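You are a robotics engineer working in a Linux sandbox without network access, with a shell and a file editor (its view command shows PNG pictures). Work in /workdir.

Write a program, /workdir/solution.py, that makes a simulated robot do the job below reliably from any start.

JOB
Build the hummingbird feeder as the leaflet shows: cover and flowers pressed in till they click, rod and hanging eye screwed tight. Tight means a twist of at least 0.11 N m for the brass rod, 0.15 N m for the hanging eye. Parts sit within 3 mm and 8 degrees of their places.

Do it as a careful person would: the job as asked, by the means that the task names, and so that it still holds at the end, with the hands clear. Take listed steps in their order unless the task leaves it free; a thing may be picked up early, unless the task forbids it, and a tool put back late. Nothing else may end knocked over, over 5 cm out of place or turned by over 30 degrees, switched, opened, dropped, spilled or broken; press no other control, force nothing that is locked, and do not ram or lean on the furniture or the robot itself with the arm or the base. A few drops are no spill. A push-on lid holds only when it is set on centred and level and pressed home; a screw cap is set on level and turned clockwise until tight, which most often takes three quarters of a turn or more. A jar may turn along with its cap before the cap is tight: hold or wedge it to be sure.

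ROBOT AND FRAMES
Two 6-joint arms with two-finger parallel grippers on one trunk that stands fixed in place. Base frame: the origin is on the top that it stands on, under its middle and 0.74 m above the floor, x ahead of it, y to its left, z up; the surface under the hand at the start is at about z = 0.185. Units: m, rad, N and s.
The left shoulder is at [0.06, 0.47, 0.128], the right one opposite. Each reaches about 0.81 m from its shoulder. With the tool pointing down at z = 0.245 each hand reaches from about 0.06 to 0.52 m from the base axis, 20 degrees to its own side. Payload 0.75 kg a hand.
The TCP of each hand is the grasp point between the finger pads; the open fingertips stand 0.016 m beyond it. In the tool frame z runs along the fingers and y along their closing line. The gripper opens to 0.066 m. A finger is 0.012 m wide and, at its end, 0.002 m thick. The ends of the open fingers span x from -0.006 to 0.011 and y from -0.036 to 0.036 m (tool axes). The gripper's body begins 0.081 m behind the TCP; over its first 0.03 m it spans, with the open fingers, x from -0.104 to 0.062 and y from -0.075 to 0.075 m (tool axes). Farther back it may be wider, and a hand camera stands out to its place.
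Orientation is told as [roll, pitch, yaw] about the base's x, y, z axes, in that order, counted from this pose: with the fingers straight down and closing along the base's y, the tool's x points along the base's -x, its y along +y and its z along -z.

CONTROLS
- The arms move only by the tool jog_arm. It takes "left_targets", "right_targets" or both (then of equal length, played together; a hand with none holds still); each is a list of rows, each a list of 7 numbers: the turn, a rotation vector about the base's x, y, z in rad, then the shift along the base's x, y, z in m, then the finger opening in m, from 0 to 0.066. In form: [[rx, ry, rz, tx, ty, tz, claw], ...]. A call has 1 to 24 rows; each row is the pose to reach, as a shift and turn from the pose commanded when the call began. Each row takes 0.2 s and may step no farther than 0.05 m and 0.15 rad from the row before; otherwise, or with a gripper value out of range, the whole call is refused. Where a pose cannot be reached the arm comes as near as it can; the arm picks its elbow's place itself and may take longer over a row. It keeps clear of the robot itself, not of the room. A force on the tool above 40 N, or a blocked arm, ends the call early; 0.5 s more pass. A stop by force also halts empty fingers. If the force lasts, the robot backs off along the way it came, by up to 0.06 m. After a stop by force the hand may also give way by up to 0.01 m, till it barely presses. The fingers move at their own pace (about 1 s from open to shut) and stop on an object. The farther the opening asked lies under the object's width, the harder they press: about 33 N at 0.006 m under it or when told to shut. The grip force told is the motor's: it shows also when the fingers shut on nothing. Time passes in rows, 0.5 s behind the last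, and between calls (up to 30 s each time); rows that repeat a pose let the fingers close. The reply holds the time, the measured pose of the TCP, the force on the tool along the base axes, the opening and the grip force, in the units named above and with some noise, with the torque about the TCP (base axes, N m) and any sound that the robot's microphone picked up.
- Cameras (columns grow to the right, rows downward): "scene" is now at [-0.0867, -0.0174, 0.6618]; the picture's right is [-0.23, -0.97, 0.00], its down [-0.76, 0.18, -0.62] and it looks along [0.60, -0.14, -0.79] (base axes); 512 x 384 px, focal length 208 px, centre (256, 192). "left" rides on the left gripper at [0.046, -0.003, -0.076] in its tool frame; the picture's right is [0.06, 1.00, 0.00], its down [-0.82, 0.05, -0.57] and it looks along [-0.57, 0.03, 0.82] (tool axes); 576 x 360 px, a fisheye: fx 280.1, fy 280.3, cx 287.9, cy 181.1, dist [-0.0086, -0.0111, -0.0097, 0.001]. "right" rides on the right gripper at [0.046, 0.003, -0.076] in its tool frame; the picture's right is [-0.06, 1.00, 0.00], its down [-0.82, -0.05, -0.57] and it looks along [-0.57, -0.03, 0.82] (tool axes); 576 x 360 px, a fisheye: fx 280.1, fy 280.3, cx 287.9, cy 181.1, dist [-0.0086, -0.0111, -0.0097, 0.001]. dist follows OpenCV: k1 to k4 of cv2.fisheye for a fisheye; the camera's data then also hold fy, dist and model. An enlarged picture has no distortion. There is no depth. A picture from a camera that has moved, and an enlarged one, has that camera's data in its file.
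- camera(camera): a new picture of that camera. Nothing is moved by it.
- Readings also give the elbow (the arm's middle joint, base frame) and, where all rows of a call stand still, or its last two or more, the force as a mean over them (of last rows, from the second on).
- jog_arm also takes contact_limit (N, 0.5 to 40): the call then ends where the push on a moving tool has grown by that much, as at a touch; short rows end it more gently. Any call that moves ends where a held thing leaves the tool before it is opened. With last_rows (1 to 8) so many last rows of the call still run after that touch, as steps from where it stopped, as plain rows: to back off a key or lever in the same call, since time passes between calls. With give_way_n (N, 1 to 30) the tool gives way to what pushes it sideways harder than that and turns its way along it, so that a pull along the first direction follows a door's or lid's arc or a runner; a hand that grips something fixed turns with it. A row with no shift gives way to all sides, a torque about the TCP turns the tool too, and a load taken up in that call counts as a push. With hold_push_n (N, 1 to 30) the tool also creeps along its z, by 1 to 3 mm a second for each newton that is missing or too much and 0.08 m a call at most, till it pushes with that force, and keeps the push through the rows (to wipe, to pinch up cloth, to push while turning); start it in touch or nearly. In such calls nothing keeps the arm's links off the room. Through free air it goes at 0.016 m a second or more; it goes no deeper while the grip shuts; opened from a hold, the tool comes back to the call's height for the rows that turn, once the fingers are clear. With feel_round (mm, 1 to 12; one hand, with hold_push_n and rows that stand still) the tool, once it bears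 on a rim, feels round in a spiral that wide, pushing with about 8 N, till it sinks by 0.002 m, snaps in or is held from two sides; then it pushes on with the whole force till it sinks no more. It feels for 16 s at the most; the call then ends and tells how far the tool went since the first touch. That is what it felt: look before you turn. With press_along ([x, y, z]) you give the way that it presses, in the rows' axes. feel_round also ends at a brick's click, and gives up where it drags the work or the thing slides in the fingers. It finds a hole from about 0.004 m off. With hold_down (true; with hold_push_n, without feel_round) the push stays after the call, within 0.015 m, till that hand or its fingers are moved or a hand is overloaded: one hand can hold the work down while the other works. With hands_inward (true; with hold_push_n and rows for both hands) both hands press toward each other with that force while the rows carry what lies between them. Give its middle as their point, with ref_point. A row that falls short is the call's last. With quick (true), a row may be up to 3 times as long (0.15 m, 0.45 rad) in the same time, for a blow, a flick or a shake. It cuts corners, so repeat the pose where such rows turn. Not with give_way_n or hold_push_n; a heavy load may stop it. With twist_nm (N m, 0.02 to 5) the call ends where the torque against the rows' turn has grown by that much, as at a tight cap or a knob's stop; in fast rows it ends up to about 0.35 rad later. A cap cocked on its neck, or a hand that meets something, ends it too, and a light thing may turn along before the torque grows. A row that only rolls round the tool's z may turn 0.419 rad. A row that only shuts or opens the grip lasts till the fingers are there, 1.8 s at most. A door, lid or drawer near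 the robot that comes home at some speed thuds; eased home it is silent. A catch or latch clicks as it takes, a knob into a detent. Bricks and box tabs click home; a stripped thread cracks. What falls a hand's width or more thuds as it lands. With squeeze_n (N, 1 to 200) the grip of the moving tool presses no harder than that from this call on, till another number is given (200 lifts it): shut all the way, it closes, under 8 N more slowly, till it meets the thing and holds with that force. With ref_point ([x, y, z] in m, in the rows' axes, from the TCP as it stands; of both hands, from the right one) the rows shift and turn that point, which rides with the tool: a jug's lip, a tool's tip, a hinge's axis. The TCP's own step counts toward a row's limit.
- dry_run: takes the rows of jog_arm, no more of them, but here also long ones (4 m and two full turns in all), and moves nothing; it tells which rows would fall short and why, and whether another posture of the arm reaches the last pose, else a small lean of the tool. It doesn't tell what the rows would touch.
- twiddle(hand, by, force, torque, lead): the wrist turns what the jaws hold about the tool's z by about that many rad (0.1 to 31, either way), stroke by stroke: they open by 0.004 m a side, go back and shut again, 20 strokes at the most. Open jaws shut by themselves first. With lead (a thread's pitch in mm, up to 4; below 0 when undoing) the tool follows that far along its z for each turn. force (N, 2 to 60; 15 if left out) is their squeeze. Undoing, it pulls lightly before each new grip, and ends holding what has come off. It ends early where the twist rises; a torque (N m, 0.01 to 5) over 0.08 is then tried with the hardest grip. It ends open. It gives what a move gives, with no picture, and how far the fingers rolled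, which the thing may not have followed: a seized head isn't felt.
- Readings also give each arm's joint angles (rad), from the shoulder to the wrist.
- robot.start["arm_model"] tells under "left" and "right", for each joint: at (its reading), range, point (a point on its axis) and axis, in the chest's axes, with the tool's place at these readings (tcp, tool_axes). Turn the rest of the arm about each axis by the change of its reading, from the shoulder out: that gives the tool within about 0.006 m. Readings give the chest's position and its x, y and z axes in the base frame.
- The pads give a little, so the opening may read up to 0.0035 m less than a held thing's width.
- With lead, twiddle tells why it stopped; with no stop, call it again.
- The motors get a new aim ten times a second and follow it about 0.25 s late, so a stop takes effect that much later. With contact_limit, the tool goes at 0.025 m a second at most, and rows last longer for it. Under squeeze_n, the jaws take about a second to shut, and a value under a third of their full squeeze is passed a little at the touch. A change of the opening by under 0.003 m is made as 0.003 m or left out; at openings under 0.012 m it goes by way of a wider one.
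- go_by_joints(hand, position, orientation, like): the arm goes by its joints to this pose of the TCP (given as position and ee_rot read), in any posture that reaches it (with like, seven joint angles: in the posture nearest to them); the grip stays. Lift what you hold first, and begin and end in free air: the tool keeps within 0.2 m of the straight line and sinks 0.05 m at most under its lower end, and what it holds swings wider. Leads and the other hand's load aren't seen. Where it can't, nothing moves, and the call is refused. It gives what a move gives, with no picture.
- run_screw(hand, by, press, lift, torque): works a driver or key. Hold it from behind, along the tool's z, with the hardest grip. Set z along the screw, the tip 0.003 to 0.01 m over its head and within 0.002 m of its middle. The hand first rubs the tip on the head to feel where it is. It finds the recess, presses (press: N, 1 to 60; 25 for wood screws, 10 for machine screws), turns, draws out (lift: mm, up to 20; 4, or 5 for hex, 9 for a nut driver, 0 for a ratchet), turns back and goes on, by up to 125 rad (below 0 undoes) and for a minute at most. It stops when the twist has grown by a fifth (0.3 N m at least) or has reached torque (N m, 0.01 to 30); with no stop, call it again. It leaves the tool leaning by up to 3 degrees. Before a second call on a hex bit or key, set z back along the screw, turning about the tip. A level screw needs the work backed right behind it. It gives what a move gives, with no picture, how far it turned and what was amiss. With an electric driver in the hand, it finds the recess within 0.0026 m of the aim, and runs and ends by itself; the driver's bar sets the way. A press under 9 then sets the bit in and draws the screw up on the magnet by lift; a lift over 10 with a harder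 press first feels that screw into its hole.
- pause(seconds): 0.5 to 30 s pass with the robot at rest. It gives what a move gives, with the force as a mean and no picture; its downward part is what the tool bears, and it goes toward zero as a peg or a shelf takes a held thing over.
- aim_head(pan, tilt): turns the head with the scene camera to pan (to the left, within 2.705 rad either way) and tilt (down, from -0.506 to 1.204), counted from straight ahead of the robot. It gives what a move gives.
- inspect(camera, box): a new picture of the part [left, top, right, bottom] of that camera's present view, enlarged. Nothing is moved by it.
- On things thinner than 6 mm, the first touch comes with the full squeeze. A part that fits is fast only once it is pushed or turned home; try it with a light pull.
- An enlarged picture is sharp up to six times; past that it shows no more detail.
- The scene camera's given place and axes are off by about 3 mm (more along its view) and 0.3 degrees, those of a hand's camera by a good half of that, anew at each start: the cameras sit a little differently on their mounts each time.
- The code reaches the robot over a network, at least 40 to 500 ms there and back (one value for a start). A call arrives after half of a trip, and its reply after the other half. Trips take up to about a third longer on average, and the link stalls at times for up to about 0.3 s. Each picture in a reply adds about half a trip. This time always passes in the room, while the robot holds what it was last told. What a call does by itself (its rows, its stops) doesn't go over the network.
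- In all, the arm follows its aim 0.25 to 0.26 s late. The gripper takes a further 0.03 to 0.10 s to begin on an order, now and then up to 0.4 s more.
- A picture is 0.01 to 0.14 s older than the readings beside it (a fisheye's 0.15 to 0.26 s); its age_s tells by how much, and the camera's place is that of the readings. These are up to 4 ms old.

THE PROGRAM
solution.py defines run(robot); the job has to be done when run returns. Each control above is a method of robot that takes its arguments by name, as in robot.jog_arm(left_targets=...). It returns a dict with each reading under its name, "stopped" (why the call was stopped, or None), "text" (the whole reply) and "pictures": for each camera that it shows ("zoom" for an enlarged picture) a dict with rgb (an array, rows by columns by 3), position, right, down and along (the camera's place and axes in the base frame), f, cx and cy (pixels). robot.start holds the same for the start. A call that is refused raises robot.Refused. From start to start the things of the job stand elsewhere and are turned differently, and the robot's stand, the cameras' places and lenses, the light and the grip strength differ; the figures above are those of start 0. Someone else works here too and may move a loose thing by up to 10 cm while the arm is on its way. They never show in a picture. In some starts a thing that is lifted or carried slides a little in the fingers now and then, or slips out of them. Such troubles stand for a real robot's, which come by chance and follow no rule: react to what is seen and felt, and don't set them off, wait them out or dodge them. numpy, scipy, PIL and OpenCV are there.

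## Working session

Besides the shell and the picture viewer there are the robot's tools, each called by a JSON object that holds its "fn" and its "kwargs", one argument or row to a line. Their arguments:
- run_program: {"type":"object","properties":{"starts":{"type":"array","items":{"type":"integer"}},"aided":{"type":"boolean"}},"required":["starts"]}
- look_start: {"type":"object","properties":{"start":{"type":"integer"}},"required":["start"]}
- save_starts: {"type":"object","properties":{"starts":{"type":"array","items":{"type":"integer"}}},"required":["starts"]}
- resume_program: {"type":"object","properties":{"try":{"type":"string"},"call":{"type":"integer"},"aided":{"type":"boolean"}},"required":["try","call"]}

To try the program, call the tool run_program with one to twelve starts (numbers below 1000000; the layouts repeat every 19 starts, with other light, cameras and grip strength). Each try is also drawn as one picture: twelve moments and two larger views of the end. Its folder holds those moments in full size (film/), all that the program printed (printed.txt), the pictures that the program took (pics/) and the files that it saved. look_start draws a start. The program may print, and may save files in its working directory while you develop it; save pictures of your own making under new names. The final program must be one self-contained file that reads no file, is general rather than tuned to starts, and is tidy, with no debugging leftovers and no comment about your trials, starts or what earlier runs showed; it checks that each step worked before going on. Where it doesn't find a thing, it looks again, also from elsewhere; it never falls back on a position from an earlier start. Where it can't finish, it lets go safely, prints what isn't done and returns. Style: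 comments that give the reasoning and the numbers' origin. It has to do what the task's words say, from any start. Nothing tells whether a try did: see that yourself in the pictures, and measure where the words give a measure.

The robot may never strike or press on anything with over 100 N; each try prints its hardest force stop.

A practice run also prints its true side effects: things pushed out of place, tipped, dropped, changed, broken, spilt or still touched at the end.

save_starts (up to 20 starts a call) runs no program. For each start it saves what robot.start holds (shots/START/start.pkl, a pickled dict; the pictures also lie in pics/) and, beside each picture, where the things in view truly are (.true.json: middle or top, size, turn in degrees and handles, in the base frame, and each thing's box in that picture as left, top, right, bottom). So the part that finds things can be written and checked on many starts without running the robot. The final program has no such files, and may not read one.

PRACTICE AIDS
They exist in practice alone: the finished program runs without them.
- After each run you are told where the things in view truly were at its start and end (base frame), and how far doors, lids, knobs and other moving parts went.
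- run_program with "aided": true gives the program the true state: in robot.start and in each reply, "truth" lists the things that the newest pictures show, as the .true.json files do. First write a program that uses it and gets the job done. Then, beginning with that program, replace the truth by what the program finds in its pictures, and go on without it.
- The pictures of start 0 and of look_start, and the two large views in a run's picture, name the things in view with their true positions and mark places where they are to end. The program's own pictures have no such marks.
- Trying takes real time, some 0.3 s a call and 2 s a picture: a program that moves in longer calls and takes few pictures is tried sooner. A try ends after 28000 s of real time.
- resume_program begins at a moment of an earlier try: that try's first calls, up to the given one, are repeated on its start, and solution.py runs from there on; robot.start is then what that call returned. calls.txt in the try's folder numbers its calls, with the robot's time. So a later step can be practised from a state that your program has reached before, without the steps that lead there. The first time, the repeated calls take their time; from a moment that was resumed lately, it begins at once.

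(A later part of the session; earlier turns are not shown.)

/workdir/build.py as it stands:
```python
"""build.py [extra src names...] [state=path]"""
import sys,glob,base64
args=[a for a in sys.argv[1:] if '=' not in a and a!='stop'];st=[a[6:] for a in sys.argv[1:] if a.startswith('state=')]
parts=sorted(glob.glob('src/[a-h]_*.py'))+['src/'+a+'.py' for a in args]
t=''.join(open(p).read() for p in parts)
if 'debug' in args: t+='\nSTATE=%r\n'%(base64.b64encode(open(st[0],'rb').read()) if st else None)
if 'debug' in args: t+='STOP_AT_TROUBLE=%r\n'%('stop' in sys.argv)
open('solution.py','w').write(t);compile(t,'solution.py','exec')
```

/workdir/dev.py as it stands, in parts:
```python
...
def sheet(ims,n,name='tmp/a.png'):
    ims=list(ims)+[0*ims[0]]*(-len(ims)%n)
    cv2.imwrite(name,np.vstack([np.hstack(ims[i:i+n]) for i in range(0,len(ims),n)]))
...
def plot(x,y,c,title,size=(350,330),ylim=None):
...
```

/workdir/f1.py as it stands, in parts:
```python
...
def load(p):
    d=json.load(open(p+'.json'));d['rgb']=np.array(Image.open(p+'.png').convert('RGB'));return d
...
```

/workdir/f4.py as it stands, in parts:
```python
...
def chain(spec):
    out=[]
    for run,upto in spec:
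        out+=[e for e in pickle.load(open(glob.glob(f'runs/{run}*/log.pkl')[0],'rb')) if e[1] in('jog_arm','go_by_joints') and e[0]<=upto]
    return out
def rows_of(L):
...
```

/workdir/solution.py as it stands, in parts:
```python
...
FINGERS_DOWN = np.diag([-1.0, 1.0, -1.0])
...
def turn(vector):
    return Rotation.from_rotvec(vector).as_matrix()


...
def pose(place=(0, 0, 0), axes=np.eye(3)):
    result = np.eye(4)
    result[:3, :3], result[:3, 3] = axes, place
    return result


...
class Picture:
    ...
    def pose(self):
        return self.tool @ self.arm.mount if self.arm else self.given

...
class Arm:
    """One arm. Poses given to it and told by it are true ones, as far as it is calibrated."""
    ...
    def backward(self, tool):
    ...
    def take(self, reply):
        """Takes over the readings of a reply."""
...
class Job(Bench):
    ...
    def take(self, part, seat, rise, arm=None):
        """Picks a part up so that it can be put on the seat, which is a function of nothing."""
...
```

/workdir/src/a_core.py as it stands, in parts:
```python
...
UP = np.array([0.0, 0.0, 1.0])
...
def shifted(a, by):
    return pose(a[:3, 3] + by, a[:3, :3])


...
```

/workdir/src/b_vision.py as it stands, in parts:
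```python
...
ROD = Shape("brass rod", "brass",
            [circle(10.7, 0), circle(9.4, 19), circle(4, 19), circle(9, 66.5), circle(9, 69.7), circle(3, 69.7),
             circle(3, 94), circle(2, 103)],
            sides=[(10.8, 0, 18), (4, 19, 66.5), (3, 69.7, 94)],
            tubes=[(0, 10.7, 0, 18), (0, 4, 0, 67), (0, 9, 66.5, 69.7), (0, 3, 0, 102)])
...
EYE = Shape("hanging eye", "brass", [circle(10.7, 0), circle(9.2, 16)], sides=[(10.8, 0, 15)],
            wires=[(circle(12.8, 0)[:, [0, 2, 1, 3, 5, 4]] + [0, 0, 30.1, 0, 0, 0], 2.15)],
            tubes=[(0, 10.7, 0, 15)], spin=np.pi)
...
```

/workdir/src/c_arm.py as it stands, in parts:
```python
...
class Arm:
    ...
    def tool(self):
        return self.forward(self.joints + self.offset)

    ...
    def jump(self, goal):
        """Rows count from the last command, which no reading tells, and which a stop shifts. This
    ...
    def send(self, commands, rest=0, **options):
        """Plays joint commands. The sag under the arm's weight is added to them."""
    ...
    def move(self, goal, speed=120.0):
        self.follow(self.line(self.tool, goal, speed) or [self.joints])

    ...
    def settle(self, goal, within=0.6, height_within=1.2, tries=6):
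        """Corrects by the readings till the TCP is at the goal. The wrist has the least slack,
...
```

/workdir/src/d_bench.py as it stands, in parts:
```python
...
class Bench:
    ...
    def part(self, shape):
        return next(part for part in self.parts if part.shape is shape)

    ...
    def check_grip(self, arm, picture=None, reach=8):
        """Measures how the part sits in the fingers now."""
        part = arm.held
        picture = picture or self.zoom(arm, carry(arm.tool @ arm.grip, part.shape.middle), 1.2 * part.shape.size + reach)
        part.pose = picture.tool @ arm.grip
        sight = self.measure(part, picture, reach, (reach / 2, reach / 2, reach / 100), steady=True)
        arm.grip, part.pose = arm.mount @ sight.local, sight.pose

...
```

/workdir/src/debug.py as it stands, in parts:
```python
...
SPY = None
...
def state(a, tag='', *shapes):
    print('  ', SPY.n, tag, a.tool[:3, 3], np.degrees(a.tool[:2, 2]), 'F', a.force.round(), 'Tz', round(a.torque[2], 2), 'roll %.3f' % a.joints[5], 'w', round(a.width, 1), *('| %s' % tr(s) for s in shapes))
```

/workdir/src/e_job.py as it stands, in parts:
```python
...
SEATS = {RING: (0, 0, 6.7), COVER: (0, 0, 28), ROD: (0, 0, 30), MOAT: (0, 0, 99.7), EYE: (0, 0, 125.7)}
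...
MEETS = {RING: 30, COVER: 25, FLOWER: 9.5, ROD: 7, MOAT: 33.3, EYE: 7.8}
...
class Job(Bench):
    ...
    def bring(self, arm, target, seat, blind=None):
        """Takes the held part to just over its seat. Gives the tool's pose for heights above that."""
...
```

```bash
cd /workdir && cat f4.py | head -40; cat > g1.py <<'EOF'
import pickle,sys,glob,numpy as np
from solution import *
np.set_printoptions(linewidth=220,suppress=True,precision=1)
st=pickle.load(open('shots/1/start.pkl','rb')) if glob.glob('shots/1/start.pkl') else pickle.load(open(glob.glob('shots/*/start.pkl')[0],'rb'))
class R: start=st
side=sys.argv[2];arm=Arm(R,side)
L=[e for r in sys.argv[1].split(',') for e in pickle.load(open(glob.glob(f'runs/{r}*/log.pkl')[0],'rb')) if e[1] in('jog_arm','go_by_joints','pause')]
d={};[d.__setitem__(e[0],e) for e in L];L=[d[k] for k in sorted(d)]
cmd=None
for n,name,k,r in L:
    if name=='go_by_joints' and k['hand']==side:
        cmd=pose(np.array(k['position'])*1000,Rotation.from_euler('xyz',k['orientation']).as_matrix()@FINGERS_DOWN)
    elif name=='jog_arm' and side+'_targets' in k and cmd is not None:
        row=np.array(k[side+'_targets'][-1]);cmd=pose(cmd[:3,3]+1000*row[3:6],turn(row[:3])@cmd[:3,:3])
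    if r['stopped']: cmd=None
    arm.take(r)
    q=np.array(r[side+'_joint angles']);sg=1 if side=='left' else -1
    qq=np.array([-sg*q[0],1.375-q[1],q[3]+1.375-np.pi/2,q[4],q[5],q[6]])
    if int(sys.argv[3])<=n<=int(sys.argv[4]) and cmd is not None:
        c=arm.backward(cmd)
        print(n,len(k.get(side+'_targets',[])),'cmd',c*1e3,'lag(pose)',(c-arm.joints)*1e3,'lag(q)',(c-qq)*1e3,r['t'])
EOF
python3 g1.py 034_start1,035 right 422 470
```

```text
from dev import *
import sys
class R0: pass
r=R0();r.start=pickle.load(open(glob.glob('shots/*/start.pkl')[0],'rb'))
arms={s:Arm(r,s) for s in ('left','right')}
def chain(spec):
    out=[]
    for run,upto in spec:
        out+=[e for e in pickle.load(open(glob.glob(f'runs/{run}*/log.pkl')[0],'rb')) if e[1] in('jog_arm','go_by_joints') and e[0]<=upto]
    return out
def rows_of(L):
    cmd={};D=[];prev={}
    for n,name,k,rep in L:
        side=k.get('hand') or ('left' if 'left_targets' in k else 'right');a=arms[side]
        a.take(rep)
        if name=='go_by_joints':
            cmd[side]=pose(np.array(k['position'])*1000,Rotation.from_euler('xyz',k['orientation']).as_matrix()@FINGERS_DOWN)
        else:
            row=k[side+'_targets'][-1];c=cmd[side]
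            cmd[side]=pose(c[:3,3]+1000*np.array(row[3:6]),turn(np.array(row[:3]))@c[:3,:3])
            if rep['stopped']: cmd[side]=a.forward(a.joints)
        q=a.joints
        if side in prev: D.append((n,side,q,q-prev[side],a.backward(cmd[side])-q,a.force.copy(),a.width))
        prev[side]=q
    return D
if __name__=='__main__':
    D=rows_of(chain([('027',73),('030',247),('031',999)]))
    ims=[]
    for i,side in enumerate(('left','right')):
        for j in range(5):
            S=[d for d in D if d[1]==side and abs(d[3][j])>0.003 and d[5][2]<10]
            x=[306*np.cos(d[2][1])+300*np.cos(d[2][1]-d[2][2]) for d in S]
            ims.append(plot(x,[1000*d[4][j] for d in S],[d[3][j]>0 for d in S],f'{side} {j}'))
    sheet(ims,5)
422 12 cmd [ 618.5 1059.2  905.3   45.7 1741.6  -64.6] lag(pose) [ 5.8 46.2  1.   0.6  2.6  6.2] lag(q) [ 5.5 45.2  1.1  0.7  3.6  7.4] 677.3
423 2 cmd [ 618.5 1059.2  905.3   38.4 1751.5  -64.6] lag(pose) [ 4.1 43.7 -1.8 -1.8  1.2  6.8] lag(q) [ 4.5 44.2  0.1 -3.6 -0.5  7.4] 678.4
424 2 cmd [ 618.5 1059.2  905.3   32.5 1739.1  -64.6] lag(pose) [ 4.1 42.6 -4.3 -1.4  0.7  6.3] lag(q) [ 4.5 44.2 -3.9 -2.5 -0.9  7.4] 679.5
425 2 cmd [ 618.5 1059.2  905.3   37.8 1751.9  -64.6] lag(pose) [ 4.5 41.8 -5.3 -1.7  8.1  7.5] lag(q) [ 4.5 42.2 -5.9 -0.2  7.9  7.4] 680.5
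426 2 cmd [ 618.5 1059.2  905.3   28.3 1742.3  -64.6] lag(pose) [ 3.7 41.1 -6.4 -2.1 -2.3  6.2] lag(q) [ 4.5 40.2 -6.9 -1.7 -1.7  7.4] 681.5
427 5 cmd [ 618.5  995.5  905.3   28.3 1742.3  -64.6] lag(pose) [ 1.   4.6 -5.7  1.7  0.4  6.1] lag(q) [ 0.5  4.5 -5.9  2.3  0.3  7.4] 683.2
428 5 cmd [ 618.5 1064.2  905.3   28.3 1742.3  -64.6] lag(pose) [ 1.3 47.9 -6.7 -0.4 -0.9  1.2] lag(q) [ 0.5 49.2 -5.9  0.3 -2.7  1.4] 684.8
429 2 cmd [ 618.5 1064.2  905.3   35.4 1763.8  -64.6] lag(pose) [ 0.7 42.1 -6.1  1.9 10.  -0.6] lag(q) [ 0.5 42.2 -5.9  2.4  9.8  0.4] 685.9
430 2 cmd [ 618.5 1064.2  905.3   28.2 1768.6  -64.6] lag(pose) [ 0.9 39.4 -8.9 -5.7  4.7 -0.8] lag(q) [ 0.5 42.2 -6.9 -4.8  2.6  0.4] 687.0
431 2 cmd [ 618.5 1064.2  905.3   25.4 1752.4  -64.6] lag(pose) [-1.5 39.7 -7.8  1.  -3.6 -1.2] lag(q) [-1.5 40.2 -6.9 -0.6 -5.6  0.4] 688.0
432 2 cmd [ 618.5 1064.2  905.3   32.8 1761.3  -64.6] lag(pose) [-2.  40.  -5.9  8.3  3.8 -1.8] lag(q) [-1.5 40.2 -5.9  6.8  3.3 -1.6] 689.0
433 5 cmd [ 618.5  996.1  905.3   32.8 1761.3  -64.6] lag(pose) [-0.8  5.7 -5.9 -2.3  3.7 -0.8] lag(q) [-1.5  7.1 -5.9 -2.2  2.3 -1.6] 690.7
434 5 cmd [ 618.5 1072.   905.3   32.8 1761.3  -64.6] lag(pose) [ 0.6 44.7 -6.9 -1.8  2.9 -1. ] lag(q) [-1.5 44.  -6.9 -0.2  2.3 -1.6] 692.3
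435 2 cmd [ 618.5 1072.   905.3   41.  1722.   -64.6] lag(pose) [ 0.1 43.3 -4.8  1.1 -5.1 -1.1] lag(q) [ 0.5 44.  -3.9  1.  -6.  -1.6] 693.4
436 2 cmd [ 618.5 1072.   905.3   33.4 1731.3  -64.6] lag(pose) [ 0.1 43.  -3.2 -2.2 -2.4 -0.8] lag(q) [ 0.5 44.  -1.9 -1.6 -3.7 -1.6] 694.4
437 2 cmd [ 618.5 1072.   905.3   40.  1719.7  -64.6] lag(pose) [ 0.2 42.3 -3.2  1.9 -7.9 -0.7] lag(q) [ 0.5 43.  -1.9  2.  -8.3 -1.6] 695.5
438 2 cmd [ 618.5 1072.   905.3   34.5 1730.3  -64.6] lag(pose) [ 0.3 40.4 -6.4 -3.8  7.  -0.6] lag(q) [ 0.5 41.  -5.9 -3.5  6.3 -1.6] 696.5
439 5 cmd [ 618.5  994.6  905.3   34.5 1730.3  -64.6] lag(pose) [-1.2  4.7 -6.8 -0.9  6.2 -1.8] lag(q) [-1.5  5.6 -5.9 -0.5  4.3 -1.6] 698.2
440 5 cmd [ 618.5 1076.2  905.3   34.5 1730.3  -64.6] lag(pose) [-0.3 48.7 -6.3  1.  -0.6 -2.7] lag(q) [ 0.5 48.2 -5.9 -0.5 -0.7 -1.6] 699.9
441 2 cmd [ 618.5 1076.2  905.3   37.  1741.3  -64.6] lag(pose) [-0.5 44.  -7.8  3.8  4.1 -1.1] lag(q) [ 0.5 45.2 -5.9  2.   1.3 -1.6] 700.9
442 2 cmd [ 618.5 1076.2  905.3   39.8 1728.8  -64.6] lag(pose) [ 0.3 43.9 -6.3  2.1 -5.2 -1.8] lag(q) [ 0.5 45.2 -5.9  2.8 -6.2 -1.6] 702.0
443 5 cmd [ 618.5  998.4  905.3   39.8 1728.8  -64.6] lag(pose) [-0.4  5.7 -5.7 -0.6  0.5 -1.9] lag(q) [-1.5  7.4 -3.9 -0.2 -1.2 -1.6] 703.6
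444 5 cmd [ 618.5 1080.9  905.3   39.8 1728.8  -64.6] lag(pose) [-2.9 48.4 -6.7 -0.3 -0.1 -4.3] lag(q) [-2.5 49.9 -5.9 -0.2 -1.2 -3.6] 705.3
445 2 cmd [ 618.5 1080.9  905.3   33.1 1734.8  -64.6] lag(pose) [-3.3 48.  -4.2 -5.   3.1 -4.4] lag(q) [-2.5 47.9 -5.9 -4.9  3.8 -3.6] 706.3
446 2 cmd [ 618.5 1080.9  905.3   30.2 1737.8  -64.6] lag(pose) [-2.2 45.8 -5.1  1.3  3.3 -4. ] lag(q) [-2.5 45.9 -5.9  2.2  2.8 -3.6] 707.4
447 2 cmd [ 618.5 1080.9  905.3   43.7 1729.   -64.6] lag(pose) [-3.  44.2 -5.3  2.4 -3.6 -5.7] lag(q) [-2.5 44.9 -5.9  1.7 -4.  -3.6] 708.5
448 2 cmd [ 618.5 1080.9  905.3   33.1 1737.9  -64.6] lag(pose) [-2.3 40.4 -8.4 -0.3  9.2 -4.6] lag(q) [-2.5 42.9 -5.9  0.1  6.9 -3.6] 709.6
449 5 cmd [ 618.5  999.6  905.3   33.1 1737.9  -64.6] lag(pose) [ -0.7   3.  -12.7   0.6   4.1   0.8] lag(q) [ -1.5   3.6 -12.9   0.1   2.9   0.4] 711.3
450 5 cmd [ 618.5 1088.8  905.3   33.1 1737.9  -64.6] lag(pose) [ 1.1 45.8 -9.7  0.5 -1.2  1.5] lag(q) [ 0.5 45.8 -8.9  2.1 -2.1  1.4] 713.1
451 2 cmd [ 618.5 1088.8  905.3   18.8 1736.7  -64.6] lag(pose) [  0.1  40.4 -11.5  -3.2   0.7   1.4] lag(q) [ 0.5 41.8 -8.9 -4.2 -1.3  1.4] 714.1
452 2 cmd [ 618.5 1088.8  905.3   14.1 1736.7  -64.6] lag(pose) [ 0.8 41.9 -7.4 -4.9 -1.5  0.5] lag(q) [ 0.5 41.8 -8.9 -4.9 -1.3  1.4] 715.2
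453 2 cmd [ 618.5 1088.8  905.3   13.7 1746.8  -64.6] lag(pose) [ 1.2 40.  -4.7 -1.9 -1.8  1.4] lag(q) [ 0.5 39.8 -3.9 -0.3 -2.2  1.4] 716.2
454 2 cmd [ 618.5 1088.8  905.3   22.6 1733.4  -64.6] lag(pose) [ 0.9 39.8 -3.9 -0.7 -6.8  1.9] lag(q) [ 0.5 39.8 -3.9 -0.4 -6.6  1.4] 717.3
455 5 cmd [ 618.5  993.5  905.3   22.6 1733.4  -64.6] lag(pose) [ 1.1  1.5 -5.3  1.8  1.7  0.5] lag(q) [ 0.5  2.5 -3.9  1.6 -1.6  1.4] 718.9
456 5 cmd [ 618.5 1094.6  905.3   22.6 1733.4  -64.6] lag(pose) [ 2.6 42.8 -7.1 -2.2  0.4  1.6] lag(q) [ 2.5 42.6 -6.9 -1.4  0.4  1.4] 720.5
457 2 cmd [ 618.5 1094.6  905.3   19.2 1741.   -64.6] lag(pose) [ 2.1 40.4 -8.8  0.2 -4.3  1.8] lag(q) [ 2.5 40.6 -6.9  0.2 -6.   1.4] 721.6
458 2 cmd [ 618.5 1094.6  905.3   26.6 1725.1  -64.6] lag(pose) [ 0.9 41.  -6.   4.6 -7.5  0.3] lag(q) [ 0.5 40.6 -6.9  3.6 -7.9  0.4] 722.6
459 2 cmd [ 618.5 1094.6  905.3   18.5 1741.   -64.6] lag(pose) [ 0.8 40.  -5.9  1.  -0.5  0.8] lag(q) [ 0.5 40.6 -5.9  1.5 -1.   0.4] 723.7
460 2 cmd [ 618.5 1094.6  905.3   24.8 1732.1  -64.6] lag(pose) [ 0.9 38.3 -8.1  1.8 -2.2  0.1] lag(q) [ 0.5 38.6 -5.9  1.8 -4.9  0.4] 724.8
461 1 cmd [ 617.3 1094.6  907.2   22.3 1736.1  -66.3] lag(pose) [-0.6 37.6 -6.4  0.2  3.5 -1.7] lag(q) [-0.7 38.6 -4.  -0.7  1.1 -1.3] 725.6
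462 5 cmd [ 617.3  994.2  907.2   22.3 1736.1  -66.3] lag(pose) [ 0.4  2.  -9.  -0.5  5.7 -3. ] lag(q) [ 1.3  3.2 -7.  -0.7  3.1 -1.3] 727.3
463 5 cmd [ 617.3 1099.8  907.2   22.3 1736.1  -66.3] lag(pose) [  2.4  44.8 -12.4  -2.1   0.3  -1.2] lag(q) [  3.3  45.8 -11.   -1.7  -1.9  -0.3] 728.9
464 2 cmd [ 617.3 1099.8  907.2   31.3 1729.7  -66.3] lag(pose) [  2.8  45.3 -10.   -2.4  -3.7  -0.2] lag(q) [ 3.3 45.8 -9.  -1.7 -3.3 -0.3] 730.0
465 2 cmd [ 617.3 1099.8  907.2   23.  1738.8  -66.3] lag(pose) [ 1.9 42.9 -7.6  1.3  1.5 -1.3] lag(q) [ 3.3 42.8 -9.  -0.   1.8 -0.3] 731.0
466 2 cmd [ 617.3 1099.8  907.2   34.8 1730.5  -66.3] lag(pose) [ 2.6 41.5 -6.4 -1.2 -6.5  1.1] lag(q) [ 1.3 42.8 -5.  -0.2 -7.5  1.7] 732.1
467 2 cmd [ 617.3 1099.8  907.2   23.7 1739.9  -66.3] lag(pose) [ 2.1 41.  -5.8 -3.3  2.5  0.1] lag(q) [ 1.3 40.8 -5.  -2.3  1.9  1.7] 733.1
468 1 cmd [ 615.  1099.8  906.9   26.2 1736.9  -67.9] lag(pose) [-0.1 39.5 -7.7 -0.9  1.5 -1.5] lag(q) [-1.  40.8 -5.3  0.2 -1.1  0.1] 734.0
469 5 cmd [ 615.   997.5  906.9   26.2 1736.9  -67.9] lag(pose) [-0.9  8.2 -2.7 -0.9 -1.7 -0.6] lag(q) [-1.   8.5 -2.3  0.2 -1.1 -1.9] 735.6
470 5 cmd [ 615.  1105.5  906.9   26.2 1736.9  -67.9] lag(pose) [ 1.2 47.7 -3.   1.2 -1.6  0.1] lag(q) [ 1.  46.5 -4.3  2.2 -0.1  0.1] 737.3
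```

```bash
cd /workdir
cat > src/t1.py <<'EOF'

def test(job):
    job.attempt = 0
    eye = job.part(EYE); seat = SEATS[EYE]; arm = job.arms[1]
    for off in [(0, 0), (0, 2.5), (0, -2.5), (2.5, 0), (-2.5, 0), (0, 0)]:
        goal = job.bring(arm, job.cover, seat)
        shift = arm.tool[:3, :3] @ [*off, 0]
        arm.settle(shifted(goal(MEETS[EYE] + 3), shift))
        state(arm, f'off {off} h{arm.tool[2,3] - goal(0)[2,3]:.1f}', EYE, ROD)
        r = SPY.jog_arm(right_targets=[[0, 0, 0, 0, 0, 0, 0]] * 4, hold_push_n=8, feel_round=4, press_along=[0, 0, -1])
        arm.take(r); arm.command, arm.in_step = arm.joints, False
        state(arm, f'   felt h{arm.tool[2,3] - goal(0)[2,3]:.1f} t{r["t"]}', EYE, ROD)
        arm.send([arm.command], 1)
        arm.move(shifted(arm.tool, UP * 22), 40)
        arm.jump(goal(26))
        job.check_grip(arm, reach=16)
EOF
python3 build.py debug t1 state=runs/035_start1/state_hover.bin
```

```text
(no output)
```

{"fn": "resume_program", "kwargs": {
  "try": "035_start1",
  "call": 422,
  "aided": true
}}

```text
start 1: the program crashed; ended at 705 s after 19 calls; force stops 0; side effects: hum eye is still touched; picture: runs/036_start1/film.png
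truly, at the start (base frame, m): nectar basin middle [0.478, 0.047, 0.033], turned 71.0 degrees; perch ring middle [0.408, -0.211, 0.02], turned 91.0 degrees; ant moat cup middle [0.573, -0.149, 0.018], turned 91.0 degrees; feeder cover middle [0.427, 0.292, 0.02], turned 86.0 degrees; flower port middle [0.582, 0.222, 0.019], turned 86.0 degrees; flower port middle [0.586, 0.282, 0.019], turned 86.0 degrees; flower port middle [0.493, 0.394, 0.017], turned -99.0 degrees; brass rod middle [0.577, -0.221, 0.057], turned 91.0 degrees; hanging eye middle [0.577, -0.281, 0.029], turned 91.0 degrees; breakfast plate middle [0.255, -0.73, 0.196], turned 180.0 degrees; berry bowl middle [0.295, -0.935, 0.208], turned 180.0 degrees; feeder leaflet middle [0.18, 0.04, 0.133], turned 90.0 degrees; flower tray middle [0.466, 0.29, 0.009], turned 86.0 degrees
truly, at the end (base frame, m): nectar basin middle [0.423, -0.199, 0.06], turned 38.0 degrees; perch ring middle [0.424, -0.199, 0.049], turned 89.0 degrees; ant moat cup middle [0.423, -0.2, 0.169], turned 109.0 degrees; feeder cover middle [0.423, -0.199, 0.071], turned 77.0 degrees; flower port middle [0.47, -0.21, 0.071], turned 38.0 degrees; flower port middle [0.409, -0.153, 0.072], turned 16.0 degrees; flower port middle [0.39, -0.234, 0.071], turned 176.0 degrees; brass rod middle [0.423, -0.2, 0.137], turned 102.0 degrees; hanging eye middle [0.424, -0.2, 0.209], turned 36.0 degrees; perch tray middle [0.461, -0.21, 0.007], turned 91.0 degrees; flower tray middle [0.466, 0.29, 0.009], turned 86.0 degrees; feeder leaflet middle [0.18, 0.04, 0.133], turned 90.0 degrees
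 [424] measure hanging eye by right m0.77 s0.80 at [ 424.  -204.1  187.4] moved [ 0.   0.1 -0.3] [-0.   0.3  0.1]
 [424] measure cover by right m0.91 s0.81 at [ 425.7 -204.9   36.7] moved [2.4 0.6 1.5] [ 0.  -0.   0.2]
   433 off (0, 0) h9.9 [ 426.4 -202.8  193.9] [-1.7 -2.1] F [-18. -14. -10.] Tz -0.07 roll -0.073 w 21.0 | 424 -199 167 y40.0 t3 | 424 -199 64 y94.0 t0
   [434] jog_arm stopped in row 4 (right hand): it sank and bears again, or is held from two side ['the right tool went since the first touch: [0.0016, 0.0017, -0.0068]']
   434    felt h-1.1 t698.0 [ 429.  -200.3  182.9] [-0.7 -1.4] F [8. 6. 7.] Tz 0.03 roll -0.088 w 20.7 | 425 -198 163 y29.0 t0 | 425 -198 64 y94.0 t0
 [438] measure hanging eye by right m0.52 s0.81 at [ 423.7 -205.5  180.8] moved [-1.2 -0.7  4.4] [-0.7 -0.1 -7.9]
 [441] measure hanging eye by right m0.70 s0.81 at [ 425.6 -205.9  190.6] moved [-0.8 -1.1  2.3] [ 0.3  0.9 -3.7]
 [441] measure cover by right m0.21 s0.83 at [ 426.4 -204.7   33.9] moved [ 0.7  0.1 -2.8] [0.1 0.  2.5]
Traceback (most recent call last):
  File "solution.py", line 1512, in run
    test(restore(robot))
    ~~~~^^^^^^^^^^^^^^^^
  File "solution.py", line 1527, in test
    goal = job.bring(arm, job.cover, seat)
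  File "solution.py", line 1201, in bring
    target.pose = upright(self.measure(target, picture, 20, (15, 4, 0.02)).pose)
                          ~~~~~~~~~~~~^^^^^^^^^^^^^^^^^^^^^^^^^^^^^^^^^^^^
  File "solution.py", line 862, in measure
    raise Trouble(f"the {part.shape.name} isn't where it should be", part)
<run_path>.Trouble: the cover isn't where it should be
```

```bash
cd /workdir
cat > g2.py <<'EOF'
from f4 import *
ims=[]
for spec,side in (([('034_start1',999)],'left'),([('034_start1',999)],'right'),([('034_start4',999)],'left'),([('027',73),('030',247),('031',999)],'right')):
    D=rows_of(chain(spec))
    for j in range(5):
        S=[d for d in D if d[1]==side and abs(d[3][j])>0.006 and d[5][2]<10]
        x=[306*np.cos(d[2][1])+300*np.cos(d[2][1]-d[2][2]) for d in S]
        ims.append(plot(x,[1000*d[4][j] for d in S],[d[3][j]>0 for d in S],f'{spec[0][0]} {side} {j}',ylim=(-20,60) if j==1 else (-24,24)))
sheet(ims,5)
EOF
python3 g2.py
```

```text
(no output)
```

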